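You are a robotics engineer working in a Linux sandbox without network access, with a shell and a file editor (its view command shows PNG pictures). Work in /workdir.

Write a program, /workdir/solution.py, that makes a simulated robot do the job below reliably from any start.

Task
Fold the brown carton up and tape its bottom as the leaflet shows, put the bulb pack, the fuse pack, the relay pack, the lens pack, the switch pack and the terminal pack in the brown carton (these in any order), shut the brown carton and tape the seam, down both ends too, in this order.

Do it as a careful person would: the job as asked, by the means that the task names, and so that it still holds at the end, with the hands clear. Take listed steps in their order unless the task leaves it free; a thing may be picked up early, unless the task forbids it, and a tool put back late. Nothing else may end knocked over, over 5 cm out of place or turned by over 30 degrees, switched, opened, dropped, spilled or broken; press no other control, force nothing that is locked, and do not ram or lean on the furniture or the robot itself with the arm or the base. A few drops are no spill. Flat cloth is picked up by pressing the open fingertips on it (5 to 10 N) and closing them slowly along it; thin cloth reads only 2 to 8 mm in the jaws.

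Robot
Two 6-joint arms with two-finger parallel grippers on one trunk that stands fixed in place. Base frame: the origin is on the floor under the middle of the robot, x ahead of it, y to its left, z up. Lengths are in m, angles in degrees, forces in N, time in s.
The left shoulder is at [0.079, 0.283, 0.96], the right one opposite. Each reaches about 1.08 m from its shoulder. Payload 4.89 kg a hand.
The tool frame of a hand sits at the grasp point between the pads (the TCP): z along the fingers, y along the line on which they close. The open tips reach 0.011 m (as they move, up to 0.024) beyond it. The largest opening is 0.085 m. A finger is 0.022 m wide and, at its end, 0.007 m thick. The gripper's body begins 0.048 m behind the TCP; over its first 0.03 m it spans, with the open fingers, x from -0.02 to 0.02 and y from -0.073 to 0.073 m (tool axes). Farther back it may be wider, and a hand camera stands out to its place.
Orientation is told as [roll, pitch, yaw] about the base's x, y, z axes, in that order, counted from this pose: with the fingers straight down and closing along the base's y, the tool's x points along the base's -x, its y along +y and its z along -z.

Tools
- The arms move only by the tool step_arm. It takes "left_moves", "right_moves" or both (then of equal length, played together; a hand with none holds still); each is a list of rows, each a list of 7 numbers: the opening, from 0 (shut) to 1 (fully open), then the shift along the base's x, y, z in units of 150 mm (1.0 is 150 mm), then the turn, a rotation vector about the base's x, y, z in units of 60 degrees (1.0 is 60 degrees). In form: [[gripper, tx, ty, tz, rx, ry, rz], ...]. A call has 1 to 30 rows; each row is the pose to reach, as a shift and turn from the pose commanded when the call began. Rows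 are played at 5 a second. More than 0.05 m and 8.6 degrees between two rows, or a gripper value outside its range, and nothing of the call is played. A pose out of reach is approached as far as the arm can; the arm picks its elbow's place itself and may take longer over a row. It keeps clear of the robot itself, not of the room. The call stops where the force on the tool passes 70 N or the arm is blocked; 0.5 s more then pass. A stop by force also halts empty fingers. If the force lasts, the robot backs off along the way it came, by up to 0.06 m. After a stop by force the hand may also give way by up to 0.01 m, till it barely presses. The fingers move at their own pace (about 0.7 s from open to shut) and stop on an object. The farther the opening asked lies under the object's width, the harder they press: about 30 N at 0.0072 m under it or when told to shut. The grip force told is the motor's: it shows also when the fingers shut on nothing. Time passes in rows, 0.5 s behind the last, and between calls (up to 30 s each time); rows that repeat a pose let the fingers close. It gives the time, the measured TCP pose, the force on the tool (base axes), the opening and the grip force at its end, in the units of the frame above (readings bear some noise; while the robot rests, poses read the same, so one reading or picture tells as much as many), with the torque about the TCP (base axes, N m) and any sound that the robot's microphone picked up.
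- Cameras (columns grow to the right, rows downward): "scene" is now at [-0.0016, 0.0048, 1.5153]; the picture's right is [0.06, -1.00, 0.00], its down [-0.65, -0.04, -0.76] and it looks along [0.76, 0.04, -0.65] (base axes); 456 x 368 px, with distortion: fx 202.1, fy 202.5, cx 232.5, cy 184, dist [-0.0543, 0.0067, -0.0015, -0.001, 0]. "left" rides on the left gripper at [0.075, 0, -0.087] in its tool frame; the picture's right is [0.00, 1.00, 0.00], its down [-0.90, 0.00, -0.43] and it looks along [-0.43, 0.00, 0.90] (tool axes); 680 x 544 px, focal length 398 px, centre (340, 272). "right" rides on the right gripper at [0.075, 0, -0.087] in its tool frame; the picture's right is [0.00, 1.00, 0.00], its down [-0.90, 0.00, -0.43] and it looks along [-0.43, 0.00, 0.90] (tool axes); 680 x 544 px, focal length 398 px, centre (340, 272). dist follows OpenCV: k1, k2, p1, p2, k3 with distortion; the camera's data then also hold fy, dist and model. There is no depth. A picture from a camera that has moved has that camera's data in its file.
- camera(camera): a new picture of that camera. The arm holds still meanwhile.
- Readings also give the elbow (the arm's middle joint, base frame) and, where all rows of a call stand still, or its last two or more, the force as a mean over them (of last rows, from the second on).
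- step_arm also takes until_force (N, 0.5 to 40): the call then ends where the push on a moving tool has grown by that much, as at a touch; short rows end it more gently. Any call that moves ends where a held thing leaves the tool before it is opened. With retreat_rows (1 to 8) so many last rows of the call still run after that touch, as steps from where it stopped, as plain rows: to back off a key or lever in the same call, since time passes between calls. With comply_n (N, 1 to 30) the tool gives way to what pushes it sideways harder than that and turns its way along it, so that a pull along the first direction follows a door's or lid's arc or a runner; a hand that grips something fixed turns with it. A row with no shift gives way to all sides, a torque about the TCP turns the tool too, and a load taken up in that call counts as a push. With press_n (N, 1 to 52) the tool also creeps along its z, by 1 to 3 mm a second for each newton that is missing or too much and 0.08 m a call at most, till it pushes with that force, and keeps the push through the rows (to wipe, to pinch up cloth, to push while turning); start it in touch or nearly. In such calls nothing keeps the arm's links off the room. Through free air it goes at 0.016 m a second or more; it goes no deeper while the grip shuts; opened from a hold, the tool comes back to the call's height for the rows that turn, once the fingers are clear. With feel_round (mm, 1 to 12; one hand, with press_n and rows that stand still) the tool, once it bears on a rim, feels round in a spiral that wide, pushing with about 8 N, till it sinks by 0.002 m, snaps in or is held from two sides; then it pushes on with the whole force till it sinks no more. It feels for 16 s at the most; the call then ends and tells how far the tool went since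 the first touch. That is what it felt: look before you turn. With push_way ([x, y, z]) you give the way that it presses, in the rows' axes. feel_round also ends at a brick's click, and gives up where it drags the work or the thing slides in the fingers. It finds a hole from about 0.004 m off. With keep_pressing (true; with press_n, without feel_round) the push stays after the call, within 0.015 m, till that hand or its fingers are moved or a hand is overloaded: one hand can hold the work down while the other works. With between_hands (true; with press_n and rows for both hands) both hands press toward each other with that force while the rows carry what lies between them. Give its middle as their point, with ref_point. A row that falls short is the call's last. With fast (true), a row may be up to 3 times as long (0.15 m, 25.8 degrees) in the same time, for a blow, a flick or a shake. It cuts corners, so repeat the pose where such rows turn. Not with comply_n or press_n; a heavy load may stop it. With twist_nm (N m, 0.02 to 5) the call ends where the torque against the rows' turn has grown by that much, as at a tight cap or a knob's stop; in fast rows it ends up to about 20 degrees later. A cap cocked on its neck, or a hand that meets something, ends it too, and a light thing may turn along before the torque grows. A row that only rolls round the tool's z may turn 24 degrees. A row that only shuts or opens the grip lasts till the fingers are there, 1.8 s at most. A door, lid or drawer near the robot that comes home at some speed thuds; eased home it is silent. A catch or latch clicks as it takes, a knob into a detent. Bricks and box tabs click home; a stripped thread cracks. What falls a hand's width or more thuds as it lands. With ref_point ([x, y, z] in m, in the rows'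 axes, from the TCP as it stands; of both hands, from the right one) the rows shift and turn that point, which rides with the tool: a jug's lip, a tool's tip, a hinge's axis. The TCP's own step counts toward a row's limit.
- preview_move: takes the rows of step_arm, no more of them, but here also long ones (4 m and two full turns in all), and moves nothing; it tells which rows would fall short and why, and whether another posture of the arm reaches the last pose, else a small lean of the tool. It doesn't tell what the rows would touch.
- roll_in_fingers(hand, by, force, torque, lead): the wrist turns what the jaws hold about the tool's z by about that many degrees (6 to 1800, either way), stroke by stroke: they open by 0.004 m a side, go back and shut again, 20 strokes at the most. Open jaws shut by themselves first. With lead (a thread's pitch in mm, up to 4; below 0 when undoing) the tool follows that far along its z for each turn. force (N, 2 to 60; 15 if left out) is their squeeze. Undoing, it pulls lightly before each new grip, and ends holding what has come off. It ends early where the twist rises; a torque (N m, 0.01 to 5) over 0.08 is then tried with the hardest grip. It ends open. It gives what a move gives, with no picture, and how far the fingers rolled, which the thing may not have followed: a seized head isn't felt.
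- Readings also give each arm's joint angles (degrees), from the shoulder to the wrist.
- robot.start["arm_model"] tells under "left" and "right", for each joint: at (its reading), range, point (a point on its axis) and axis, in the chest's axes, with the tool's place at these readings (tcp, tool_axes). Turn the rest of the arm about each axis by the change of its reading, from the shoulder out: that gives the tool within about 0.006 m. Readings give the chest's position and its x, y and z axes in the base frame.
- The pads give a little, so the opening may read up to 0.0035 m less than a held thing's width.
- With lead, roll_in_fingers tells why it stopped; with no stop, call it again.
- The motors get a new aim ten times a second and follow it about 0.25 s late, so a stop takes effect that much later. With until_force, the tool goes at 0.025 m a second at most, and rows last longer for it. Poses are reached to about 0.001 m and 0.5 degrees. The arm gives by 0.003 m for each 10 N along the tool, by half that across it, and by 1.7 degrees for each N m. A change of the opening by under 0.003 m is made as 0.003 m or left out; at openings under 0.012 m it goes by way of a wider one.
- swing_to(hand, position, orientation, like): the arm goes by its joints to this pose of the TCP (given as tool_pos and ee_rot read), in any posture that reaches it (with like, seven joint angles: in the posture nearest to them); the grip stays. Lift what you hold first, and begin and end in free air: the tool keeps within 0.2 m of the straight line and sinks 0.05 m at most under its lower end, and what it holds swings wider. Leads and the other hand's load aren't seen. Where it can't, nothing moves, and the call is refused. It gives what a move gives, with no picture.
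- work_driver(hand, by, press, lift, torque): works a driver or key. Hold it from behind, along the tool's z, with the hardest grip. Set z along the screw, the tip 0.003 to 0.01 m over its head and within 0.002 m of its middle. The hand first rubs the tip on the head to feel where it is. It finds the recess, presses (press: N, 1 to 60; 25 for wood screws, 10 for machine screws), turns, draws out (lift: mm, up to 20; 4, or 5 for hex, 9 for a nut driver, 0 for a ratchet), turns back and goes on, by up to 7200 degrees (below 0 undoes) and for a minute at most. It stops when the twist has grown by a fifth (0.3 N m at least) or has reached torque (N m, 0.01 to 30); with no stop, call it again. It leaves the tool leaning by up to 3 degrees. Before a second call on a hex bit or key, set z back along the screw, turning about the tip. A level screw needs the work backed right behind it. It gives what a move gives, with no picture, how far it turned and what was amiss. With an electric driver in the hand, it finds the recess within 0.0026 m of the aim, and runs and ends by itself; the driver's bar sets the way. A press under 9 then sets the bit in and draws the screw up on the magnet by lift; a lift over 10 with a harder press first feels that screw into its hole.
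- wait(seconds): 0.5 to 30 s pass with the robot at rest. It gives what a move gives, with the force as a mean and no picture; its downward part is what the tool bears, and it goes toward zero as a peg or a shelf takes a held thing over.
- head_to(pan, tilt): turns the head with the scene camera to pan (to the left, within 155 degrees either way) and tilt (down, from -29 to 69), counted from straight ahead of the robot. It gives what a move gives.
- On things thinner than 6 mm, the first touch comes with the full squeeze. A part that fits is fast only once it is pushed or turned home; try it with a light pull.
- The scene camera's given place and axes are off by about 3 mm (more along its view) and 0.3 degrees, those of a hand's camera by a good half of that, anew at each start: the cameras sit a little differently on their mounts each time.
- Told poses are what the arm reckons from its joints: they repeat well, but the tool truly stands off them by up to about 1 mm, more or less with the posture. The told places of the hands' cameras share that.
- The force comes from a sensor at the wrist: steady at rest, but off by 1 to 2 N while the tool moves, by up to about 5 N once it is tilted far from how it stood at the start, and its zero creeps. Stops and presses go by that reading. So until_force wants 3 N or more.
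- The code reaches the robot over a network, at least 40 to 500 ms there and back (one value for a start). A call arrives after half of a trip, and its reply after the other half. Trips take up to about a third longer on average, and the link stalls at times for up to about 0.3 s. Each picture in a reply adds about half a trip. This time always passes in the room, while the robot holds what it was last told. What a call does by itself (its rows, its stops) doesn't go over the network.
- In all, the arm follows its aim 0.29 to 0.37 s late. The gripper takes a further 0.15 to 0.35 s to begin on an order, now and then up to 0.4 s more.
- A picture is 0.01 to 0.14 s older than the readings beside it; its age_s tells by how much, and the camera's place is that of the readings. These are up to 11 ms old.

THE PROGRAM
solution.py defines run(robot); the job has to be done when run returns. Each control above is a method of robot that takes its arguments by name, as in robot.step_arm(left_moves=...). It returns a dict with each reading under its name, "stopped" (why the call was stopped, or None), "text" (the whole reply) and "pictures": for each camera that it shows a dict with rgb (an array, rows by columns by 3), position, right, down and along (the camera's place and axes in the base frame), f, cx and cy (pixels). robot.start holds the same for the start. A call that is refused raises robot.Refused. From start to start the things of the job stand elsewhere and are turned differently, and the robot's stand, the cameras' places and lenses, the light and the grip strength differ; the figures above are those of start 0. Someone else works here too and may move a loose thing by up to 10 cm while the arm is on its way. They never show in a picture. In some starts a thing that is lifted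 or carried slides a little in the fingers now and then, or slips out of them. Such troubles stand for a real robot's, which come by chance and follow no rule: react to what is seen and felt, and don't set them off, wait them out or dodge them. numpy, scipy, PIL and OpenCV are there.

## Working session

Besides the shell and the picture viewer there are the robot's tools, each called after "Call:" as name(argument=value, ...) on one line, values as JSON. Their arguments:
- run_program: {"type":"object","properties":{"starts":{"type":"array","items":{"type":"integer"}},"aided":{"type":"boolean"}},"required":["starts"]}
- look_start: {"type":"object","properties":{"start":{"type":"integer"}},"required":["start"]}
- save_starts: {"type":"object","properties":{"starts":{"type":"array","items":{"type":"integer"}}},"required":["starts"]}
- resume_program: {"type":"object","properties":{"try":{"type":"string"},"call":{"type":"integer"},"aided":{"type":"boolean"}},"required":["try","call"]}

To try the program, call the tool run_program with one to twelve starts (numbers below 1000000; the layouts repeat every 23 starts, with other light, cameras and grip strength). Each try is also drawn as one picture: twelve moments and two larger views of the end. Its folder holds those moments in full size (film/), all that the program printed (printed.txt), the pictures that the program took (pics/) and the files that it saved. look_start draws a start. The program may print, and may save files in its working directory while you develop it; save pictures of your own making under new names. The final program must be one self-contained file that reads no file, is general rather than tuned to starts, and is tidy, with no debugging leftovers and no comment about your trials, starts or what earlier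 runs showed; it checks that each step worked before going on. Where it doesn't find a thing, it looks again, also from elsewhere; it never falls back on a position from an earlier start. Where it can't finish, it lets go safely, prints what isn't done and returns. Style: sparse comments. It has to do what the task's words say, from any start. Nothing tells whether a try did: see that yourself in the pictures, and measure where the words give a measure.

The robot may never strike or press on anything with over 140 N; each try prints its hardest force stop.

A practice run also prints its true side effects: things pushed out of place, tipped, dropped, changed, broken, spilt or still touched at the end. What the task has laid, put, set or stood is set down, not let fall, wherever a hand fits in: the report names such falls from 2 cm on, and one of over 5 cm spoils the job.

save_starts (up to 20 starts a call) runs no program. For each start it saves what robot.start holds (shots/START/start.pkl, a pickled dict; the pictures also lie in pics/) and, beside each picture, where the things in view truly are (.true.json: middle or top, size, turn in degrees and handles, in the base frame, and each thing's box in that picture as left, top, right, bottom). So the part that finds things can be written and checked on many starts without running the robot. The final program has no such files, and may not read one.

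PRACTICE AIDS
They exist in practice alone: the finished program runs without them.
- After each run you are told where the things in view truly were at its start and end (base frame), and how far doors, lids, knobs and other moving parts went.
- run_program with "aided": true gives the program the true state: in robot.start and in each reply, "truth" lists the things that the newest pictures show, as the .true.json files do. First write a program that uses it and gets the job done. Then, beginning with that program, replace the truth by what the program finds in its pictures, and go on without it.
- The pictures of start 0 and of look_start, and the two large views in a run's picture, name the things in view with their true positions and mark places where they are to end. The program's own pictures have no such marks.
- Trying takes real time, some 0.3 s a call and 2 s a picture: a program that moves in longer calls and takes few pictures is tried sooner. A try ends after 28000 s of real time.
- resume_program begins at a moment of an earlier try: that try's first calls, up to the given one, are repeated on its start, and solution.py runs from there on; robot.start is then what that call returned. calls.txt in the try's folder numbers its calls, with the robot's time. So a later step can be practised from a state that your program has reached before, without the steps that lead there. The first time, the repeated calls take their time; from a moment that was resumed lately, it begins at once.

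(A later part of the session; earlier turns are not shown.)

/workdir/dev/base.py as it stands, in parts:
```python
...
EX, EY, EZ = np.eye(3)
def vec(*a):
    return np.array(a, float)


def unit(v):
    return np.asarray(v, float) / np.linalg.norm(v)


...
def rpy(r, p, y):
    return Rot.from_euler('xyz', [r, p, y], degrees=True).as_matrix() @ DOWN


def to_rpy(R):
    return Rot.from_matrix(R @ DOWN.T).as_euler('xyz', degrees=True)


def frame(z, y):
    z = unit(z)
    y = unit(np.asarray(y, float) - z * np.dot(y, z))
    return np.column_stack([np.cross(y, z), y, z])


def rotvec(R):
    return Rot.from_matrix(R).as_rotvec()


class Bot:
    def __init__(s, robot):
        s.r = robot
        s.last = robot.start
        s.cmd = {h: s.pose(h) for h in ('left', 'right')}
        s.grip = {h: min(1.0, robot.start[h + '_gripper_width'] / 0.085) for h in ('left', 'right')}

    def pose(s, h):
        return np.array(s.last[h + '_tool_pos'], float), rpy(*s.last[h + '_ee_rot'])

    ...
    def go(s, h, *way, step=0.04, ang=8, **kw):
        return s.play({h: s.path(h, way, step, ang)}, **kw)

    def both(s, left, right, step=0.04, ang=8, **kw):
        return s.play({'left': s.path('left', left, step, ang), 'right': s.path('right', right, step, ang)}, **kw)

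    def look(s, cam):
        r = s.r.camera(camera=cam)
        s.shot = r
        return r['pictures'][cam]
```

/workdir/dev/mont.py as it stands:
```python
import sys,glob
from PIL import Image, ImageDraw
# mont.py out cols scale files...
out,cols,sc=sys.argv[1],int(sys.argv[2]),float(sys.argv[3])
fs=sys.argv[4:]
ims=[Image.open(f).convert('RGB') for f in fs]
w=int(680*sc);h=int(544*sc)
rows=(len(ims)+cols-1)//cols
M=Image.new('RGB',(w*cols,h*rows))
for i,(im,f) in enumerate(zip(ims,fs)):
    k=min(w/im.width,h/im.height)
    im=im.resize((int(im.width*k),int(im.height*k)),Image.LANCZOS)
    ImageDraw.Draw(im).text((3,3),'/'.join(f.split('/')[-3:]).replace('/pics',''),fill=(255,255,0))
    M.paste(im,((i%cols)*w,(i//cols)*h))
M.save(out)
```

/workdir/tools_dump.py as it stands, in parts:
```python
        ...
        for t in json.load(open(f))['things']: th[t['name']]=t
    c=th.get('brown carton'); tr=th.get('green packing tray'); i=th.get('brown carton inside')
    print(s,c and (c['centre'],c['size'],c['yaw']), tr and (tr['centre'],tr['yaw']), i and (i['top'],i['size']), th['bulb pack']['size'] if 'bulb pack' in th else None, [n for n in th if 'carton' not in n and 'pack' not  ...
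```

View /workdir/pics/m.png

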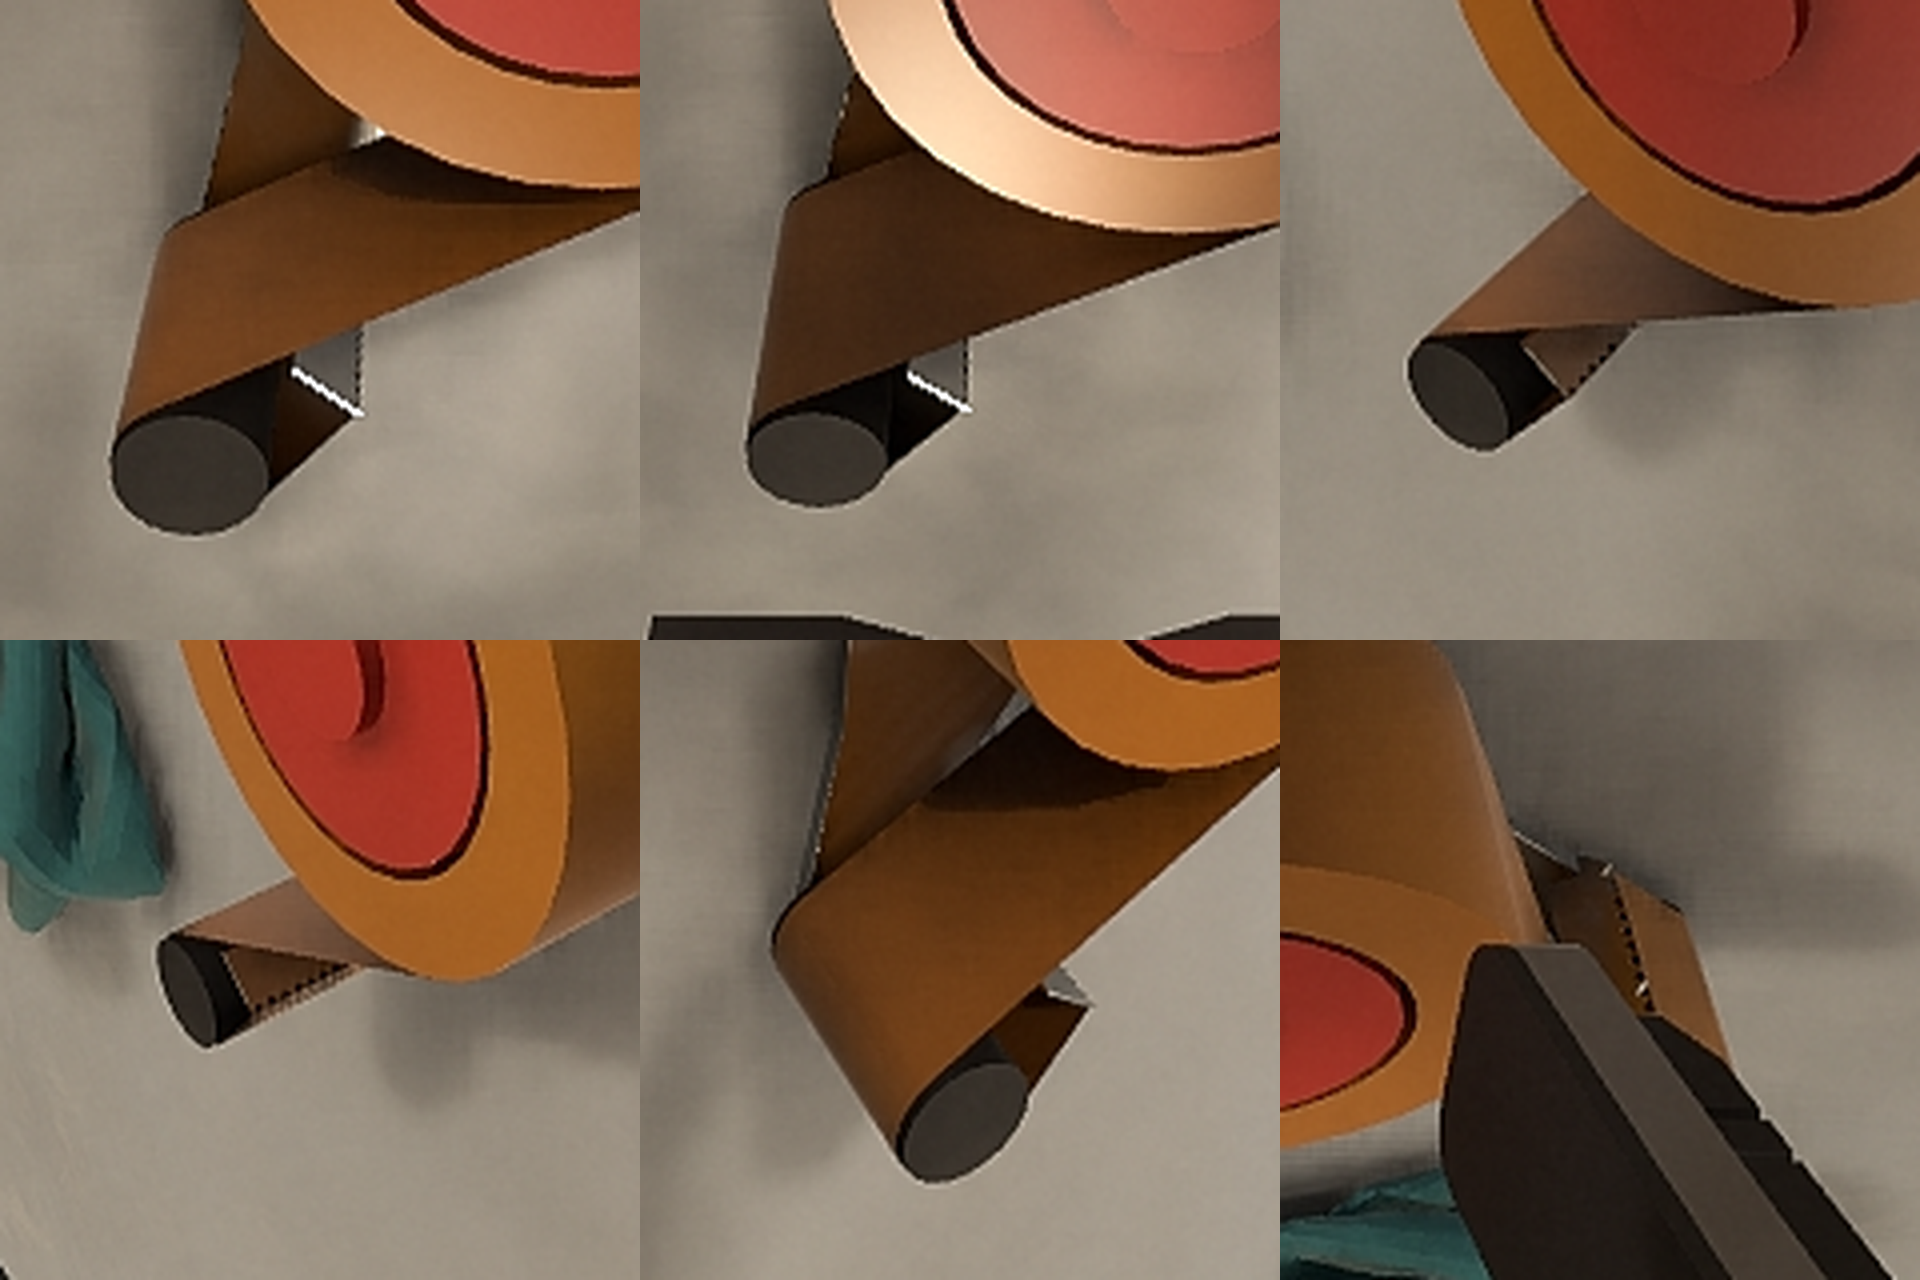

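View /workdir/pics/m.png

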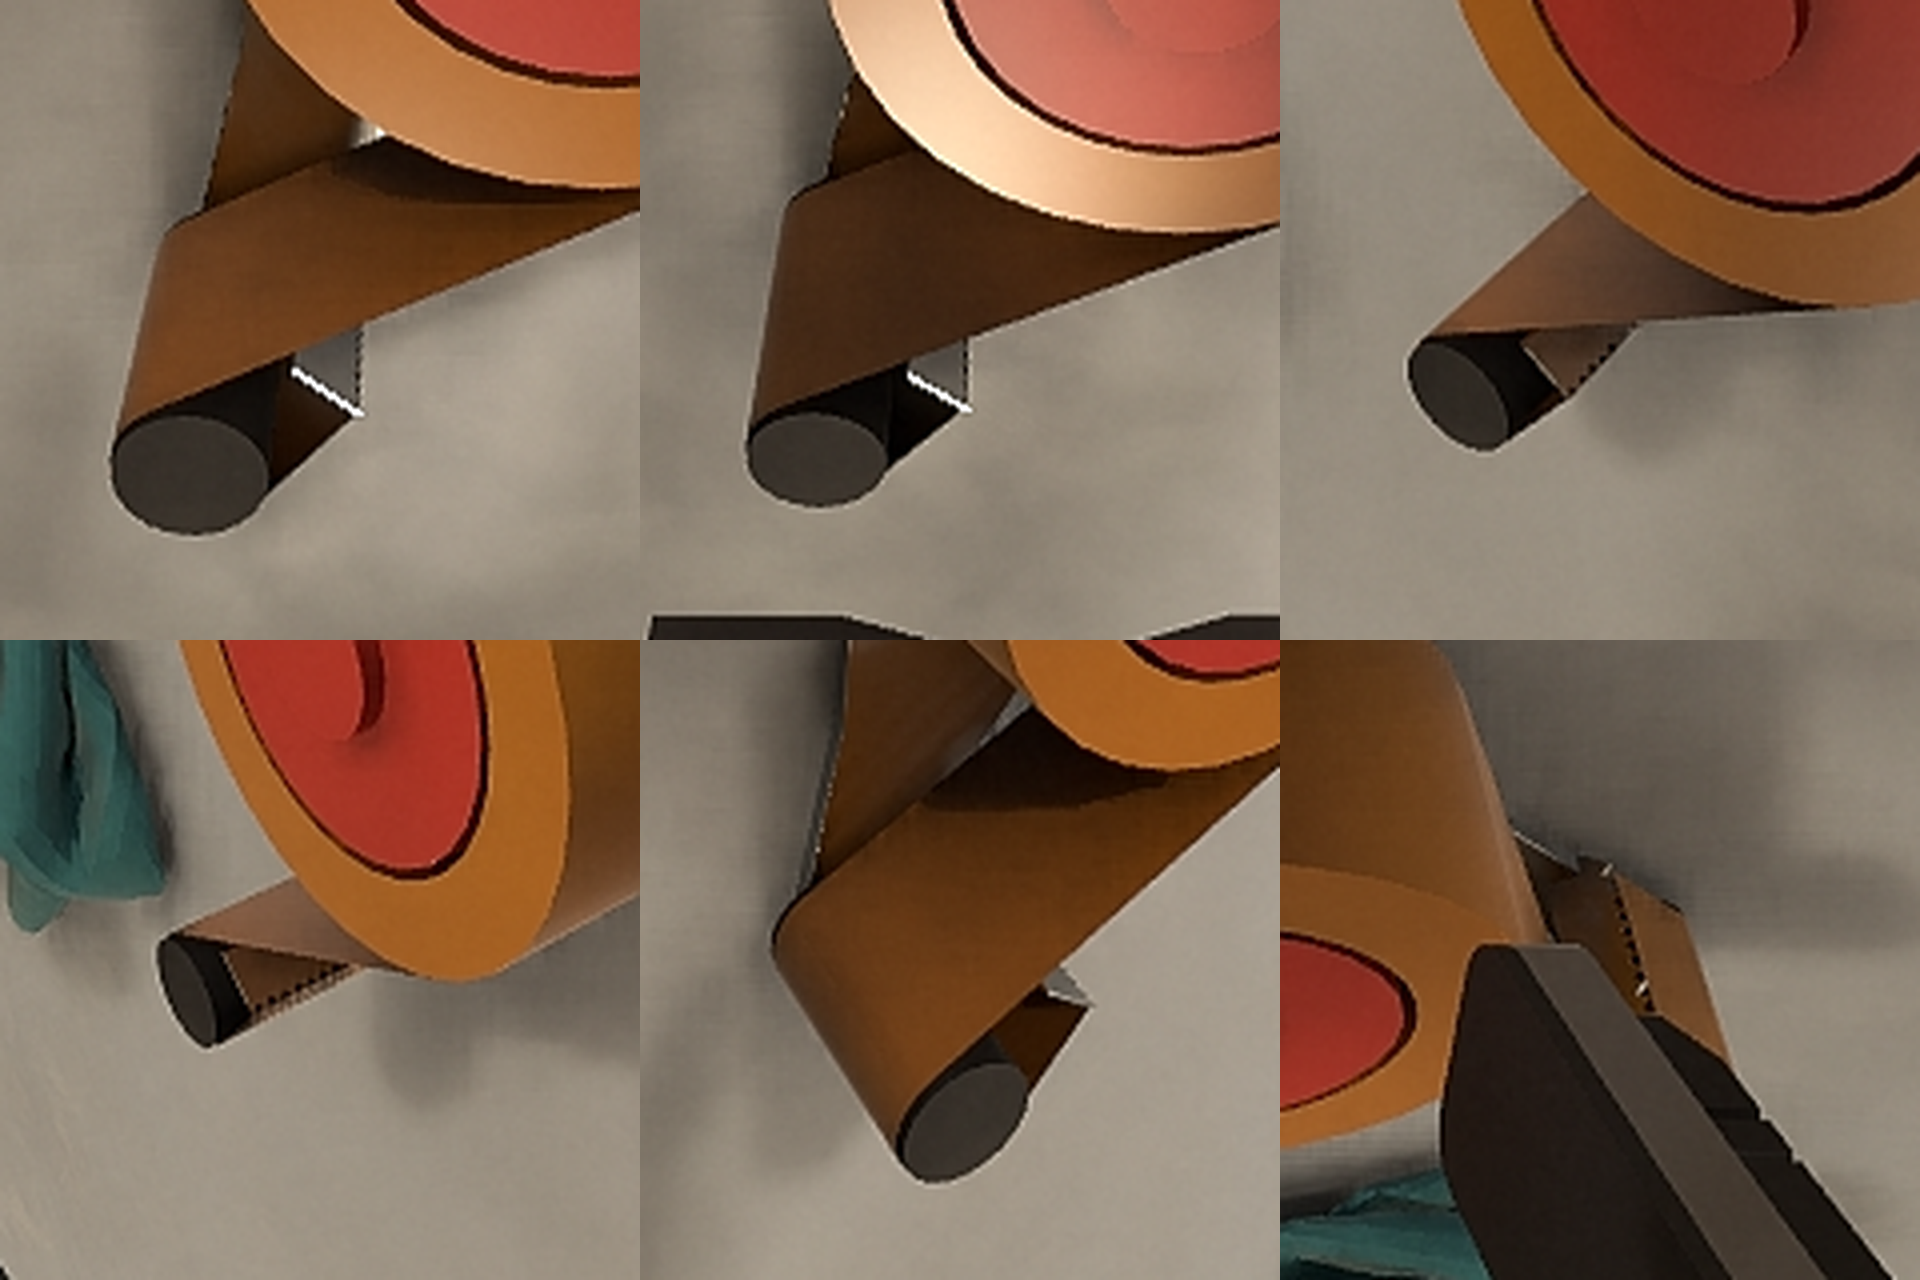

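```bash
cd /workdir/dev; python3 -c "
from ortho import *
P='../runs/004_start0/pics/'
c4=load(P+'004_right.png')
a=ortho(c4,0.82,1.05,-0.5,-0.34,0.774,0.0003)
b=ortho(load('../runs/003_start0/pics/008_right.png'),0.71,0.94,-0.5,-0.34,0.764,0.0003)
Image.fromarray(np.hstack([a[:760],b[:760]])).save('../pics/m.png')
"
```

```text
(no output)
```

View /workdir/pics/m.png

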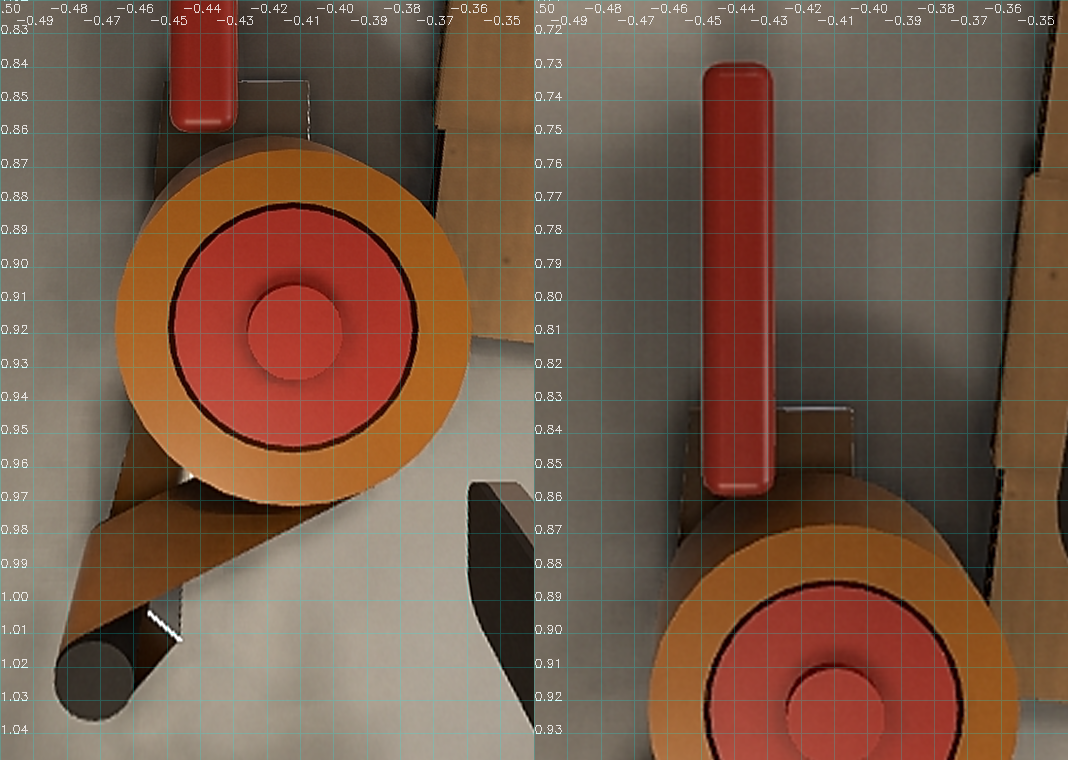

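```bash
cd /workdir/dev && cat > kin.py <<'E'
import pickle, numpy as np
from base import *
AM = pickle.load(open('/workdir/shots/0/start.pkl','rb'))['arm_model']
CH = vec(0,0,0.96)
J=[0,1,3,4,5,6]
def rod(a,t):
    K=np.array([[0,-a[2],a[1]],[a[2],0,-a[0]],[-a[1],a[0],0]])
    return np.eye(3)+np.sin(t)*K+(1-np.cos(t))*K@K
def fk(h,q,full=False):
    m=AM[h]; R=np.eye(3); t=np.zeros(3); ax=[]; pts=[]
    for i,j in enumerate(J):
        a=unit(m['axis'][j]); p=np.array(m['point'][j])
        ax.append(R@a); pts.append(R@p+t+CH)
        Ri=rod(a,math.radians(q[i]-m['at'][j]))
        t=t+R@(p-Ri@p); R=R@Ri
    P=R@np.array(m['tcp'])+t+CH; T=R@np.array(m['tool_axes']).T
    return (P,T,ax,pts) if full else (P,T)
def q0(h): return np.array([AM[h]['at'][j] for j in J])
def ik(h,p,R,q=None,it=60):
    q=q0(h) if q is None else q.copy()
    rg=np.array([AM[h]['range'][j] for j in J])
    for _ in range(it):
        P,T,ax,pts=fk(h,q,True)
        e=np.r_[p-P,0.3*rotvec(R@T.T)]
        if np.linalg.norm(e)<2e-4: break
        Jm=np.array([np.r_[np.cross(a,P-c),0.3*a] for a,c in zip(ax,pts)]).T
        d=np.degrees(Jm.T@np.linalg.solve(Jm@Jm.T+2e-4*np.eye(6),e))
        d*=min(1,12/np.abs(d).max())
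        q=np.clip(q+d,rg[:,0],rg[:,1])
    return q,np.linalg.norm(e)
def follow(h,way,q=None,show=True):
    q=q0(h) if q is None else q
    p0,R0=fk(h,q); out=[]
    for p1,R1 in way:
        rv=rotvec(R1@R0.T); n=int(max(1,np.linalg.norm(p1-p0)/0.03,np.degrees(np.linalg.norm(rv))/8)); worst=0; jump=0
        for i in range(1,n+1):
            qn,e=ik(h,p0+(p1-p0)*i/n,Rot.from_rotvec(rv*i/n).as_matrix()@R0,q); worst=max(worst,e); jump=max(jump,np.abs(qn-q).max()); q=qn
        if show: print(h,np.round(p1,3),q.round(0),'err %.4f worst %.4f jump %.0f'%(e,worst,jump))
        p0,R0=p1,R1; out.append(q)
    return out
if __name__=='__main__':
    follow('right',[(vec(0.85,-0.12,0.98),rpy(0,-35,0))])
    for h in ('left','right'):
        P,T,ax,pts=fk(h,q0(h),True); print(np.round(pts,3),P)
E
python3 kin.py
cat > dbg.py <<'E'


def things(b, cam='scene'):
    b.look(cam)
    return {t['name'].replace('brown carton ', ''): t for t in b.shot.get('truth', [])}


def show(b, tag, cam='scene'):
    T = things(b, cam)
    c = T.get('brown carton')
    s = ' '.join('%s=%s' % (''.join(w[0] for w in n.split()), t['now']) for n, t in sorted(T.items()) if 'now' in t)
    print(tag, '|', c and (c['centre'], c['yaw'], c['tilt']), s, [(n, t) for n, t in T.items() if 'tape' in n and 'gun' not in n] or '')
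    return T


def state(b, tag=''):
    r = b.last
    print(tag, 't%.0f' % r['clock'], ' '.join('%s p%s F%s w%.4f' % (h[0].upper(), np.round(r[h + '_tool_pos'], 4).tolist(), r[h + '_force'], r[h + '_gripper_width']) for h in ('left', 'right')), r['stopped'] or '')
E
cat > e3.py <<'E'

def run(robot):
    b = Bot(robot)
    T = {t['name']: t for t in robot.start['truth']}
    c = vec(*T['brown carton']['centre']); c[2] = 0.72
    y = math.radians(T['brown carton']['yaw'])
    u = -vec(math.cos(y), math.sin(y), 0); a = np.cross(EZ, u)
    RL = frame(-EZ * math.cos(.6) - u * math.sin(.6), -a)
    RR = frame(-EZ * math.cos(.15) + u * math.sin(.15), a)
    print(to_rpy(RL), to_rpy(RR))
    g = 0.6
    def tcp(tip, R): return tip - R[:, 2] * 0.019
    tl = c + u * 0.135 + EZ * 0.009
    tr = c - u * 0.277 + EZ * 0.003
    b.both([(tcp(tl, RL) + EZ * 0.1, RL, g)], [(tcp(tr, RR) + EZ * 0.1, RR, g)])
    b.go('left', (tcp(tl, RL) - EZ * 0.02, RL), step=0.01, until_force=4); state(b, 'L down')
    b.go('left', (b.cmd['left'][0] + EZ * 0.0025, RL))
    b.go('right', (tcp(tr, RR) - EZ * 0.02, RR), step=0.01, until_force=4); state(b, 'R down')
    b.go('right', (b.cmd['right'][0] + EZ * 0.0025, RR))
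    b.look('left'); b.look('right')
    b.go('left', (b.cmd['left'][0] - u * 0.022, RL), step=0.004); state(b, 'L in')
    b.go('right', (b.cmd['right'][0] + u * 0.04, RR), step=0.002, until_force=5); state(b, 'R in')
    show(b, 'touch', 'right')
    p0 = b.cmd['right'][0].copy()
    for ang in (5, 10, 15, 20, 30, 45, 60):
        t = math.radians(ang)
        b.go('right', (p0 + u * (0.15 * (1 - math.cos(t)) + 0.003) + EZ * 0.15 * (math.sin(t) - 0.035), RR), step=0.005); state(b, str(ang))
        show(b, str(ang), 'right')
    b.go('right', (b.cmd['right'][0] - u * 0.07, RR), step=0.005); state(b, 'rel')
    show(b, 'rel', 'right')
    robot.wait(seconds=10)
    show(b, 'rel', 'right')
    show(b, 'rel', 'scene')
E
cat base.py dbg.py e3.py > ../solution.py
```

```text
right [ 0.85 -0.12  0.98] [ 14.  39.  76. 150.  98.  12.] err 0.0000 worst 0.0000 jump 4
[[0.06  0.42  0.96 ]
 [0.079 0.283 0.96 ]
 [0.217 0.435 1.355]
 [0.59  0.486 1.244]
 [0.607 0.36  1.244]
 [0.706 0.374 1.144]] [0.7065 0.3742 1.0025]
[[ 0.06  -0.42   0.96 ]
 [ 0.04  -0.284  0.96 ]
 [ 0.148 -0.4    1.375]
 [ 0.5   -0.348  1.21 ]
 [ 0.481 -0.223  1.21 ]
 [ 0.58  -0.208  1.11 ]] [ 0.5803 -0.2081  0.9678]
```

Call:
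run_program(starts=[0], aided=true)

```text
start 0: the program ran to its end; ended at 50 s after 29 calls; force stops 0; side effects: post carton left is still touched; picture: runs/005_start0/film.png
truly, at the start (base frame, m): brown carton middle [0.843, -0.094, 0.722], turned -97.0 degrees; bulb pack middle [0.807, 0.234, 0.742], turned -99.0 degrees; brown carton inside top [0.802, -0.089, 0.798], turned -97.0 degrees; fuse pack middle [0.79, 0.15, 0.742], turned -104.0 degrees; relay pack middle [0.885, 0.219, 0.742], turned -100.0 degrees; lens pack middle [0.869, 0.135, 0.742], turned -97.0 degrees; switch pack middle [0.964, 0.204, 0.742], turned -103.0 degrees; terminal pack middle [0.947, 0.12, 0.742], turned -101.0 degrees; brown carton back bottom flap middle [0.74, -0.232, 0.731], turned to 0.0 degrees (shut 90.0, open 0.0); brown carton right bottom flap middle [0.74, -0.263, 0.724], turned to -0.0 degrees (shut 90.0, open 0.0); brown carton front bottom flap middle [0.758, -0.083, 0.722], turned to 0.0 degrees (shut 90.0, open 0.0); brown carton left bottom flap middle [0.765, -0.054, 0.728], turned to 0.0 degrees (shut 90.0, open 0.0); brown carton back wall middle [0.826, -0.242, 0.731], turned to 178.0 degrees (shut 90.0, open 0.0); green packing tray middle [0.877, 0.177, 0.726], turned -101.0 degrees; brown carton left wall middle [0.847, -0.064, 0.728], turned to 2.0 degrees (shut 90.0, open 0.0); brown carton back top flap middle [0.911, -0.253, 0.731], turned to 0.0 degrees (shut 90.0, open 0.0)
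truly, at the end (base frame, m): bulb pack middle [0.807, 0.234, 0.742], turned -99.0 degrees; brown carton inside top [0.81, -0.031, 0.798], turned -97.0 degrees; fuse pack middle [0.79, 0.15, 0.742], turned -104.0 degrees; relay pack middle [0.885, 0.219, 0.742], turned -100.0 degrees; lens pack middle [0.869, 0.135, 0.742], turned -97.0 degrees; switch pack middle [0.964, 0.204, 0.742], turned -103.0 degrees; terminal pack middle [0.947, 0.12, 0.742], turned -101.0 degrees; brown carton left wall middle [0.855, -0.006, 0.728], turned to 2.0 degrees (shut 90.0, open 0.0); brown carton left bottom flap middle [0.773, 0.004, 0.728], turned to 0.1 degrees (shut 90.0, open 0.0); brown carton left top flap middle [0.937, -0.017, 0.728], turned to 0.1 degrees (shut 90.0, open 0.0); brown carton front bottom flap middle [0.766, -0.026, 0.722], turned to 0.2 degrees (shut 90.0, open 0.0); brown carton front top flap middle [0.937, -0.047, 0.722], turned to 0.2 degrees (shut 90.0, open 0.0); green packing tray middle [0.877, 0.177, 0.726], turned -101.0 degrees; brown carton right wall middle [0.829, -0.215, 0.724], turned to 2.0 degrees (shut 90.0, open 0.0); brown carton back wall middle [0.833, -0.185, 0.731], turned to 178.0 degrees (shut 90.0, open 0.0); brown carton right bottom flap middle [0.747, -0.205, 0.724], turned to -0.1 degrees (shut 90.0, open 0.0)
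truly, parts that move: brown carton back bottom flap turns from 90 (shut) to 0 (open) degrees: 0 at the start, 0 to 0 on the way, 0 at the end; brown carton right bottom flap turns from 90 (shut) to 0 (open) degrees: -0 at the start, -0.1 to -0 on the way, -0.1 at the end; brown carton front bottom flap turns from 90 (shut) to 0 (open) degrees: 0 at the start, 0 to 0.2 on the way, 0.2 at the end; brown carton left bottom flap turns from 90 (shut) to 0 (open) degrees: 0 at the start, 0 to 0.2 on the way, 0.1 at the end; brown carton back wall turns from 90 (shut) to 0 (open) degrees: 178 at the start, 178 to 178 on the way, 178 at the end; brown carton left wall turns from 90 (shut) to 0 (open) degrees: 2 at the start, 2 to 2.1 on the way, 2 at the end; brown carton back top flap turns from 90 (shut) to 0 (open) degrees: 0 at the start, 0 to 0 on the way, 0 at the end; brown carton left top flap turns from 90 (shut) to 0 (open) degrees: 0 at the start, 0 to 0.2 on the way, 0.1 at the end
422] F[0.0, 0.1, 1.0] w0.0515 stopped in row 11 (right hand): the force on the tool changed by as much as was asked; the commanded pose now lies on the row's line, as far along as the tool got
L in t18 L p[0.858, 0.029, 0.745] F[0.7, 1.0, -0.3] w0.0512 R p[0.8093, -0.372, 0.7444] F[-0.1, 0.0, -0.6] w0.0512 
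R in t22 L p[0.8586, 0.0307, 0.7472] F[1.0, 1.1, 1.4] w0.0515 R p[0.8118, -0.3478, 0.7455] F[0.2, -0.2, -0.3] w0.0512 stopped in row 15 (right hand): the force on the tool changed by as much as was asked; the commanded pose now lies on the row's line, as far along as the tool got
touch | None bw=178.0 fbf=0.0 lbf=0.0 ltf=0.0 lw=2.0 rbf=-0.0 rtf=-0.0 rw=2.0 
5 t23 L p[0.8588, 0.0314, 0.7475] F[0.9, 3.3, 1.1] w0.0515 R p[0.8121, -0.3456, 0.7526] F[-0.6, -3.2, -0.8] w0.0512 
5 | None bw=178.0 fbf=0.0 lbf=0.0 ltf=0.0 lw=2.0 rbf=-0.0 rtf=-0.0 rw=2.0 
10 t25 L p[0.8589, 0.0318, 0.7475] F[1.1, 4.1, 1.4] w0.0515 R p[0.8121, -0.3444, 0.7656] F[-0.5, -4.5, -1.0] w0.0512 
10 | None bw=178.0 fbf=0.0 lbf=0.0 ltf=0.0 lw=2.0 rbf=-0.0 rtf=-0.0 rw=2.0 
15 t26 L p[0.8589, 0.0322, 0.7476] F[1.4, 5.2, 2.1] w0.0515 R p[0.8124, -0.3424, 0.7781] F[-0.8, -5.8, -0.4] w0.0512 
15 | None bw=178.0 fbf=0.0 lbf=0.0 ltf=0.0 lw=2.0 rbf=-0.0 rtf=-0.0 rw=2.0 
20 t28 L p[0.8589, 0.0328, 0.7482] F[1.3, 6.5, 3.3] w0.0515 R p[0.8128, -0.3394, 0.7909] F[-1.1, -7.8, -0.3] w0.0512 
20 | None bw=178.0 fbf=0.0 lbf=0.0 ltf=0.0 lw=2.1 rbf=-0.0 rtf=-0.0 rw=2.0 
30 t30 L p[0.8599, 0.0349, 0.7495] F[2.0, 10.5, 5.1] w0.0518 R p[0.8142, -0.3311, 0.8156] F[-1.6, -13.5, 2.0] w0.0512 
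30 | None bw=178.0 fbf=0.0 ftf=0.0 lbf=0.0 ltf=0.0 lw=2.1 rbf=-0.0 rtf=-0.0 rw=2.1 
45 t33 L p[0.8606, 0.0358, 0.7531] F[1.9, 12.6, 11.0] w0.0531 R p[0.8169, -0.3096, 0.8488] F[-2.8, -19.2, 4.3] w0.0515 
45 | None bw=178.0 fbf=0.0 ftf=0.0 lbf=0.0 ltf=0.0 lw=2.0 rbf=-0.0 rtf=-0.0 rw=2.0 
60 t36 L p[0.8605, 0.0344, 0.7536] F[3.0, 9.9, 11.6] w0.0592 R p[0.8209, -0.2773, 0.8726] F[-2.2, -15.7, 3.8] w0.0518 
60 | None bw=178.0 fbf=0.0 ftf=0.0 lbf=0.0 ltf=0.0 lw=2.0 rbf=-0.0 rtf=-0.0 rw=2.0 
rel t38 L p[0.8589, 0.0308, 0.7496] F[0.8, 1.3, 2.8] w0.0525 R p[0.8186, -0.2896, 0.8694] F[0.1, 0.0, -0.3] w0.0509 stopped in row 4 (left hand): the held thing left the tool; the commanded pose is now the measured one
rel | None bw=178.0 fbf=0.2 ftf=0.2 lbf=0.2 ltf=0.2 lw=2.0 rbf=-0.1 rw=2.0 
rel | None bw=178.0 fbf=0.2 ftf=0.2 lbf=0.1 ltf=0.1 lw=2.0 rbf=-0.1 rw=2.0 
rel | None bw=178.0 fbf=0.2 ftf=0.2 lbf=0.1 ltf=0.1 lw=2.0 rbf=-0.1 rw=2.0
```

```bash
cd /workdir && ls runs/005_start0/pics/*.png | xargs -n1 basename | tr '\n' ' '; head -4 runs/005_start0/printed.txt; python3 dev/mont.py pics/m.png 3 0.7 $(ls runs/005_start0/pics/*.png | tail -n +4 | sed -n '1p;2p;3p;7p;9p;10p')
```

```text
000_left.png 000_right.png 000_scene.png 008_left.png 009_right.png 013_right.png 015_right.png 017_right.png 019_right.png 022_right.png 024_right.png 026_right.png 029_right.png 031_right.png 034_right.png 035_scene.png [  0.         -34.37746771 -97.        ] [ 0.         -8.59436693 83.        ]
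L down t9 L p[0.8607, 0.0508, 0.7433] F[0.6, 0.4, 0.7] w0.0512 R p[0.8088, -0.372, 0.8413] F[-0.6, -0.1, -0.4] w0.0512 stopped in row 12 (left hand): the force on the tool changed by as much as was asked; the commanded pose now lies on the row's line, as far along as the tool got
R down t15 L p[0.8608, 0.0509, 0.7452] F[0.9, 0.2, -0.8] w0.0512 R p[0.8093, -0.3721, 0.7422] F[0.0, 0.1, 1.0] w0.0515 stopped in row 11 (right hand): the force on the tool changed by as much as was asked; the commanded pose now lies on the row's line, as far along as the tool got
L in t18 L p[0.858, 0.029, 0.745] F[0.7, 1.0, -0.3] w0.0512 R p[0.8093, -0.372, 0.7444] F[-0.1, 0.0, -0.6] w0.0512 
```

View /workdir/pics/m.png

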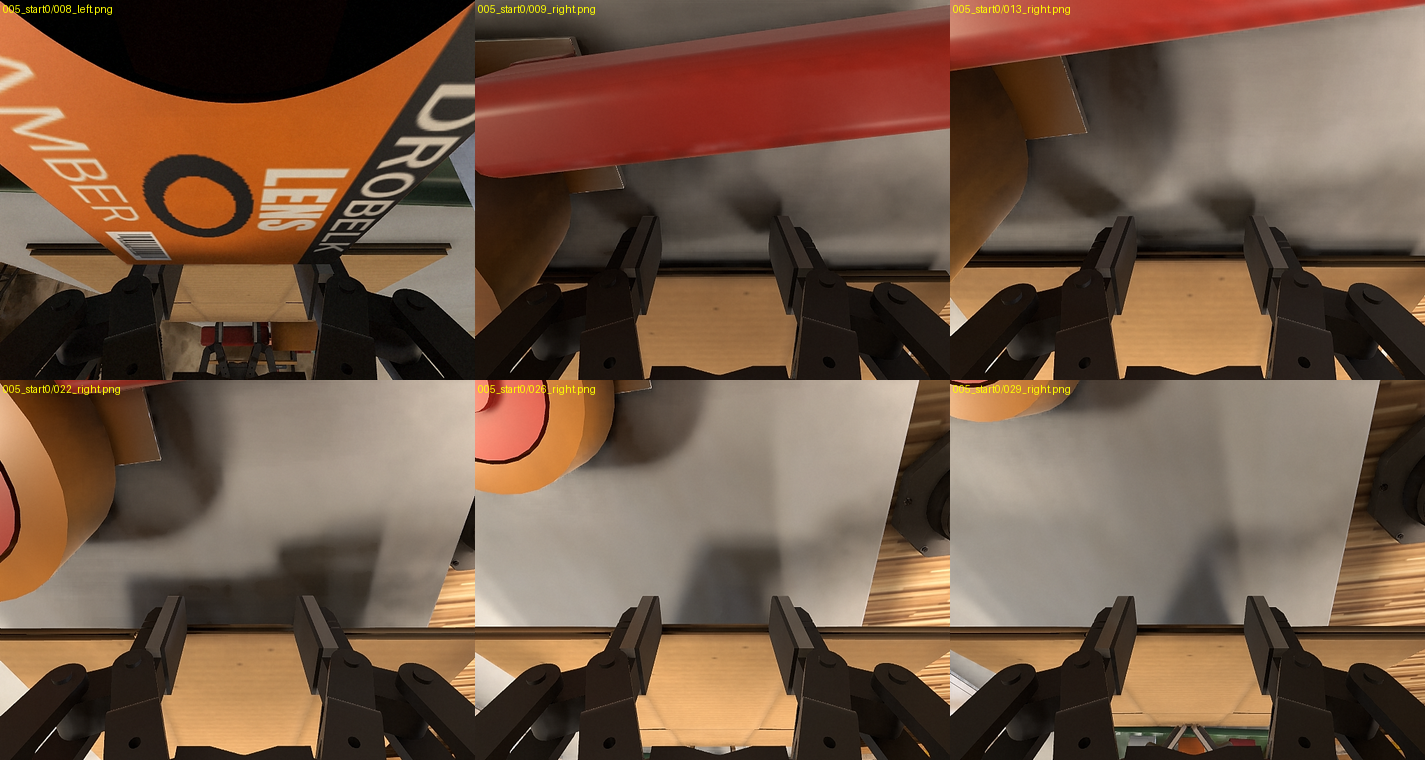

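```bash
cd /workdir/dev && cat >> base.py <<'E'


def reach(g):
    return -0.032 + math.sqrt(0.0568 ** 2 - (g * 0.0425 - 0.0054) ** 2)
E
cat > e4.py <<'E'

def run(robot):
    b = Bot(robot)
    T = {t['name']: t for t in robot.start['truth']}
    c = vec(*T['brown carton']['centre']); c[2] = 0.72
    y = math.radians(T['brown carton']['yaw'])
    u = -vec(math.cos(y), math.sin(y), 0); a = np.cross(EZ, u)
    P = lambda U, A, Z: c + u * U + a * A + EZ * Z
    RL = frame(-EZ * math.cos(.4) - u * math.sin(.4), -a)
    def RRf(deg):
        t = math.radians(deg)
        z = -EZ * math.sin(t) - a * math.cos(t)
        return frame(z, np.cross(z, -u))
    RR = RRf(60)
    print(to_rpy(RL), to_rpy(RR), RR[:, 1], RR[:, 0])
    gl, gr = 0.6, 0.4
    low = RR[:, 1] * np.sign(-RR[2, 1])
    def tcpL(tip): return tip - RL[:, 2] * reach(gl)
    def tcpR(tip, R=RR): return tip - R[:, 2] * reach(gr) - R[:, 1] * np.sign(-R[2, 1]) * gr * 0.0425
    b.both([(tcpL(P(0.095, 0, 0.1)), RL, gl)], [(tcpR(P(-0.085, 0.135, 0.1)), RR, gr)])
    b.both([(tcpL(P(0.095, 0, 0.025)), RL, gl)], [(tcpR(P(-0.085, 0.135, 0.0075)), RR, gr)], step=0.02)
    b.go('left', (tcpL(P(0.095, 0, 0)), RL), step=0.003, until_force=8); state(b, 'L down')
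    b.go('left', (b.cmd['left'][0] - EZ * 0.002, RL)); state(b, 'L down')
    show(b, 'pre', 'right')
    b.go('right', (tcpR(P(-0.085, 0.11, 0.0075)), RR), step=0.002, until_force=3); state(b, 'R in')
    p0 = b.cmd['right'][0].copy()
    print('tip a', np.dot(p0 - tcpR(P(0, 0, 0)), a))
    for ang in (5, 10, 20, 40, 60):
        t = math.radians(ang)
        b.go('right', (p0 - a * (0.076 * (1 - math.cos(t)) + 0.002) + EZ * 0.076 * math.sin(t), RR), step=0.004); state(b, str(ang))
        show(b, str(ang), 'right')
    show(b, 'rel', 'scene')
E
cat base.py dbg.py e4.py > ../solution.py
```

```text
(no output)
```

Call:
run_program(starts=[0], aided=true)

```text
start 0: the program ran to its end; ended at 22 s after 17 calls; force stops 0; side effects: post carton left is still touched; picture: runs/006_start0/film.png
truly, at the start (base frame, m): brown carton middle [0.843, -0.094, 0.722], turned -97.0 degrees; bulb pack middle [0.807, 0.234, 0.742], turned -99.0 degrees; brown carton inside top [0.802, -0.089, 0.798], turned -97.0 degrees; fuse pack middle [0.79, 0.15, 0.742], turned -104.0 degrees; relay pack middle [0.885, 0.219, 0.742], turned -100.0 degrees; lens pack middle [0.869, 0.135, 0.742], turned -97.0 degrees; switch pack middle [0.964, 0.204, 0.742], turned -103.0 degrees; terminal pack middle [0.947, 0.12, 0.742], turned -101.0 degrees; brown carton back bottom flap middle [0.74, -0.232, 0.731], turned to 0.0 degrees (shut 90.0, open 0.0); brown carton right bottom flap middle [0.74, -0.263, 0.724], turned to -0.0 degrees (shut 90.0, open 0.0); brown carton front bottom flap middle [0.758, -0.083, 0.722], turned to 0.0 degrees (shut 90.0, open 0.0); brown carton left bottom flap middle [0.765, -0.054, 0.728], turned to 0.0 degrees (shut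 90.0, open 0.0); brown carton back wall middle [0.826, -0.242, 0.731], turned to 178.0 degrees (shut 90.0, open 0.0); green packing tray middle [0.877, 0.177, 0.726], turned -101.0 degrees; brown carton left wall middle [0.847, -0.064, 0.728], turned to 2.0 degrees (shut 90.0, open 0.0); brown carton back top flap middle [0.911, -0.253, 0.731], turned to 0.0 degrees (shut 90.0, open 0.0)
truly, at the end (base frame, m): brown carton middle [0.853, -0.098, 0.722], turned -92.0 degrees; bulb pack middle [0.807, 0.234, 0.742], turned -99.0 degrees; brown carton inside top [0.811, -0.097, 0.798], turned -92.0 degrees; fuse pack middle [0.79, 0.15, 0.742], turned -104.0 degrees; relay pack middle [0.885, 0.219, 0.742], turned -100.0 degrees; lens pack middle [0.869, 0.135, 0.742], turned -97.0 degrees; switch pack middle [0.964, 0.204, 0.742], turned -103.0 degrees; terminal pack middle [0.947, 0.12, 0.742], turned -101.0 degrees; brown carton left wall middle [0.854, -0.068, 0.728], turned to 2.0 degrees (shut 90.0, open 0.0); brown carton left bottom flap middle [0.772, -0.065, 0.728], turned to 0.0 degrees (shut 90.0, open 0.0); brown carton left top flap middle [0.937, -0.07, 0.728], turned to -0.0 degrees (shut 90.0, open 0.0); brown carton back bottom flap middle [0.763, -0.245, 0.732], turned to -1.1 degrees (shut 90.0, open 0.0); brown carton front bottom flap middle [0.767, -0.095, 0.722], turned to 0.0 degrees (shut 90.0, open 0.0); brown carton front top flap middle [0.94, -0.1, 0.722], turned to 0.4 degrees (shut 90.0, open 0.0); brown carton back wall middle [0.849, -0.248, 0.731], turned to 178.0 degrees (shut 90.0, open 0.0); green packing tray middle [0.877, 0.177, 0.726], turned -101.0 degrees
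truly, parts that move: brown carton back bottom flap turns from 90 (shut) to 0 (open) degrees: 0 at the start, -1.6 to 0 on the way, -1.1 at the end; brown carton right bottom flap turns from 90 (shut) to 0 (open) degrees: -0 at the start, -0 to -0 on the way, -0 at the end; brown carton front bottom flap turns from 90 (shut) to 0 (open) degrees: 0 at the start, 0 to 0 on the way, 0 at the end; brown carton left bottom flap turns from 90 (shut) to 0 (open) degrees: 0 at the start, 0 to 0 on the way, 0 at the end; brown carton back wall turns from 90 (shut) to 0 (open) degrees: 178 at the start, 174.6 to 178 on the way, 178 at the end; brown carton left wall turns from 90 (shut) to 0 (open) degrees: 2 at the start, 2 to 5.5 on the way, 2 at the end; brown carton back top flap turns from 90 (shut) to 0 (open) degrees: 0 at the start, 0 to 0 on the way, 0 at the end; brown carton left top flap turns from 90 (shut) to 0 (open) degrees: 0 at the start, 0 to 0 on the way, -0 at the end
[  0.         -22.91831181 -97.        ] [-3.00000000e+01  1.27222187e-14  8.30000000e+01] [-0.85957018  0.10554195 -0.5       ] [-0.12186934 -0.99254615  0.        ]
L down t8 L p[0.856, 0.0083, 0.7502] F[0.7, 0.5, 1.2] w0.0515 R p[0.7014, -0.1624, 0.7561] F[-1.3, -0.1, -2.8] w0.0346 stopped in row 9 (left hand): the force on the tool changed by as much as was asked; the commanded pose now lies on the row's line, as far along as the tool got
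L down t8 L p[0.856, 0.0083, 0.7501] F[-0.6, 1.0, 3.9] w0.0515 R p[0.7013, -0.1624, 0.7562] F[-1.5, -0.1, -2.3] w0.0346 
pre | ([0.843, -0.094, 0.722], -97.0, 0) bbf=0.0 bw=178.0 fbf=0.0 ftf=0.0 lbf=0.0 ltf=0.0 lw=2.0 rbf=-0.0 
R in t12 L p[0.8561, 0.0083, 0.7497] F[-0.3, 0.6, 3.7] w0.0515 R p[0.7265, -0.1654, 0.7565] F[-2.1, -0.6, -3.4] w0.0346 
tip a 0.10985114859973451
5 t13 L p[0.8562, 0.0083, 0.7498] F[0.0, 0.8, 3.9] w0.0515 R p[0.7281, -0.1655, 0.7628] F[-2.0, -0.7, -3.7] w0.0346 
5 | ([0.851, -0.097, 0.722], -93.0, 0) bbf=-1.1 bw=176.0 fbf=0.0 ftf=0.0 lbf=0.0 ltf=0.0 lw=4.0 rbf=-0.0 
10 t15 L p[0.8564, 0.0084, 0.7499] F[0.5, 0.9, 3.7] w0.0515 R p[0.7296, -0.1653, 0.7691] F[-1.6, -0.2, -3.7] w0.0346 
10 | ([0.852, -0.097, 0.722], -92.0, 1) bbf=-1.6 bw=174.6 fbf=0.0 ftf=0.5 lbf=0.0 ltf=-0.0 lw=5.5 rbf=-0.0 
20 t16 L p[0.8565, 0.0084, 0.7494] F[0.4, 0.7, 3.5] w0.0515 R p[0.7325, -0.1658, 0.782] F[-1.3, 0.0, -2.6] w0.0346 
20 | ([0.853, -0.098, 0.722], -92.0, 0) bbf=-1.1 bw=178.0 fbf=0.0 ftf=0.4 lbf=0.0 ltf=-0.0 lw=2.0 
40 t19 L p[0.8564, 0.0084, 0.7494] F[0.6, 0.4, 3.3] w0.0515 R p[0.7461, -0.1675, 0.8049] F[-1.1, -0.1, -3.2] w0.0346 
40 | ([0.853, -0.098, 0.722], -92.0, 0) bbf=-1.1 bw=178.0 fbf=0.0 ftf=0.4 lbf=0.0 ltf=-0.0 lw=2.0 
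60 t21 L p[0.8564, 0.0084, 0.7494] F[0.3, 0.4, 3.2] w0.0515 R p[0.7657, -0.1704, 0.8218] F[-1.1, 0.0, -2.8] w0.0346 
60 | ([0.853, -0.098, 0.722], -92.0, 0) bbf=-1.1 bw=178.0 fbf=0.0 ftf=0.4 lbf=0.0 ltf=-0.0 lw=2.0 
rel | ([0.853, -0.098, 0.722], -92.0, 0) bbf=-1.1 bw=178.0 fbf=0.0 ftf=0.4 lbf=0.0 ltf=-0.0 lw=2.0
```

```bash
cd /workdir/dev && cat > e5.py <<'E'

def run(robot):
    b = Bot(robot)
    T = {t['name']: t for t in robot.start['truth']}
    c = vec(*T['brown carton']['centre']); c[2] = 0.72
    y = math.radians(T['brown carton']['yaw'])
    u = -vec(math.cos(y), math.sin(y), 0); a = np.cross(EZ, u)
    P = lambda U, A, Z: c + u * U + a * A + EZ * Z
    RL = frame(-EZ * math.cos(.5) - u * math.sin(.5), -a)
    def RRf(deg):
        t = math.radians(deg)
        z = -EZ * math.sin(t) - a * math.cos(t)
        return frame(z, np.cross(z, -u))
    RR = RRf(40)
    gl, gr = 0.9, 0.3
    def tcpL(tip): return tip - RL[:, 2] * reach(gl)
    def tcpR(tip, R=RR): return tip - R[:, 2] * reach(gr) - R[:, 1] * np.sign(-R[2, 1]) * gr * 0.0425
    b.both([(tcpL(P(0.095, 0, 0.1)), RL, gl)], [(tcpR(P(-0.07, 0.135, 0.1)), RR, gr)])
    b.both([(tcpL(P(0.095, 0, 0.025)), RL, gl)], [(tcpR(P(-0.07, 0.133, 0.015)), RR, gr)], step=0.02)
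    b.go('left', (tcpL(P(0.095, 0, 0)), RL), step=0.003, until_force=8); state(b, 'L down')
    b.go('left', (b.cmd['left'][0] - EZ * 0.004, RL)); state(b, 'L down')
    b.go('right', (tcpR(P(-0.07, 0.133, -0.005)), RR), step=0.002, until_force=4); state(b, 'R down')
    print('tip z', b.cmd['right'][0] - tcpR(P(0, 0, 0)))
    b.go('right', (tcpR(P(-0.07, 0.133, 0.007)), RR), step=0.002); state(b, 'R down')
    show(b, 'pre', 'right')
    for A, Z in ((0.119, 0.007), (0.116, 0.011), (0.105, 0.016), (0.095, 0.03), (0.095, 0.05)):
        b.go('right', (tcpR(P(-0.07, A, Z)), RR), step=0.003); state(b, 'R in')
        show(b, str(A), 'right')
    show(b, 'rel', 'scene')
E
cat base.py dbg.py e5.py > ../solution.py
```

```text
(no output)
```

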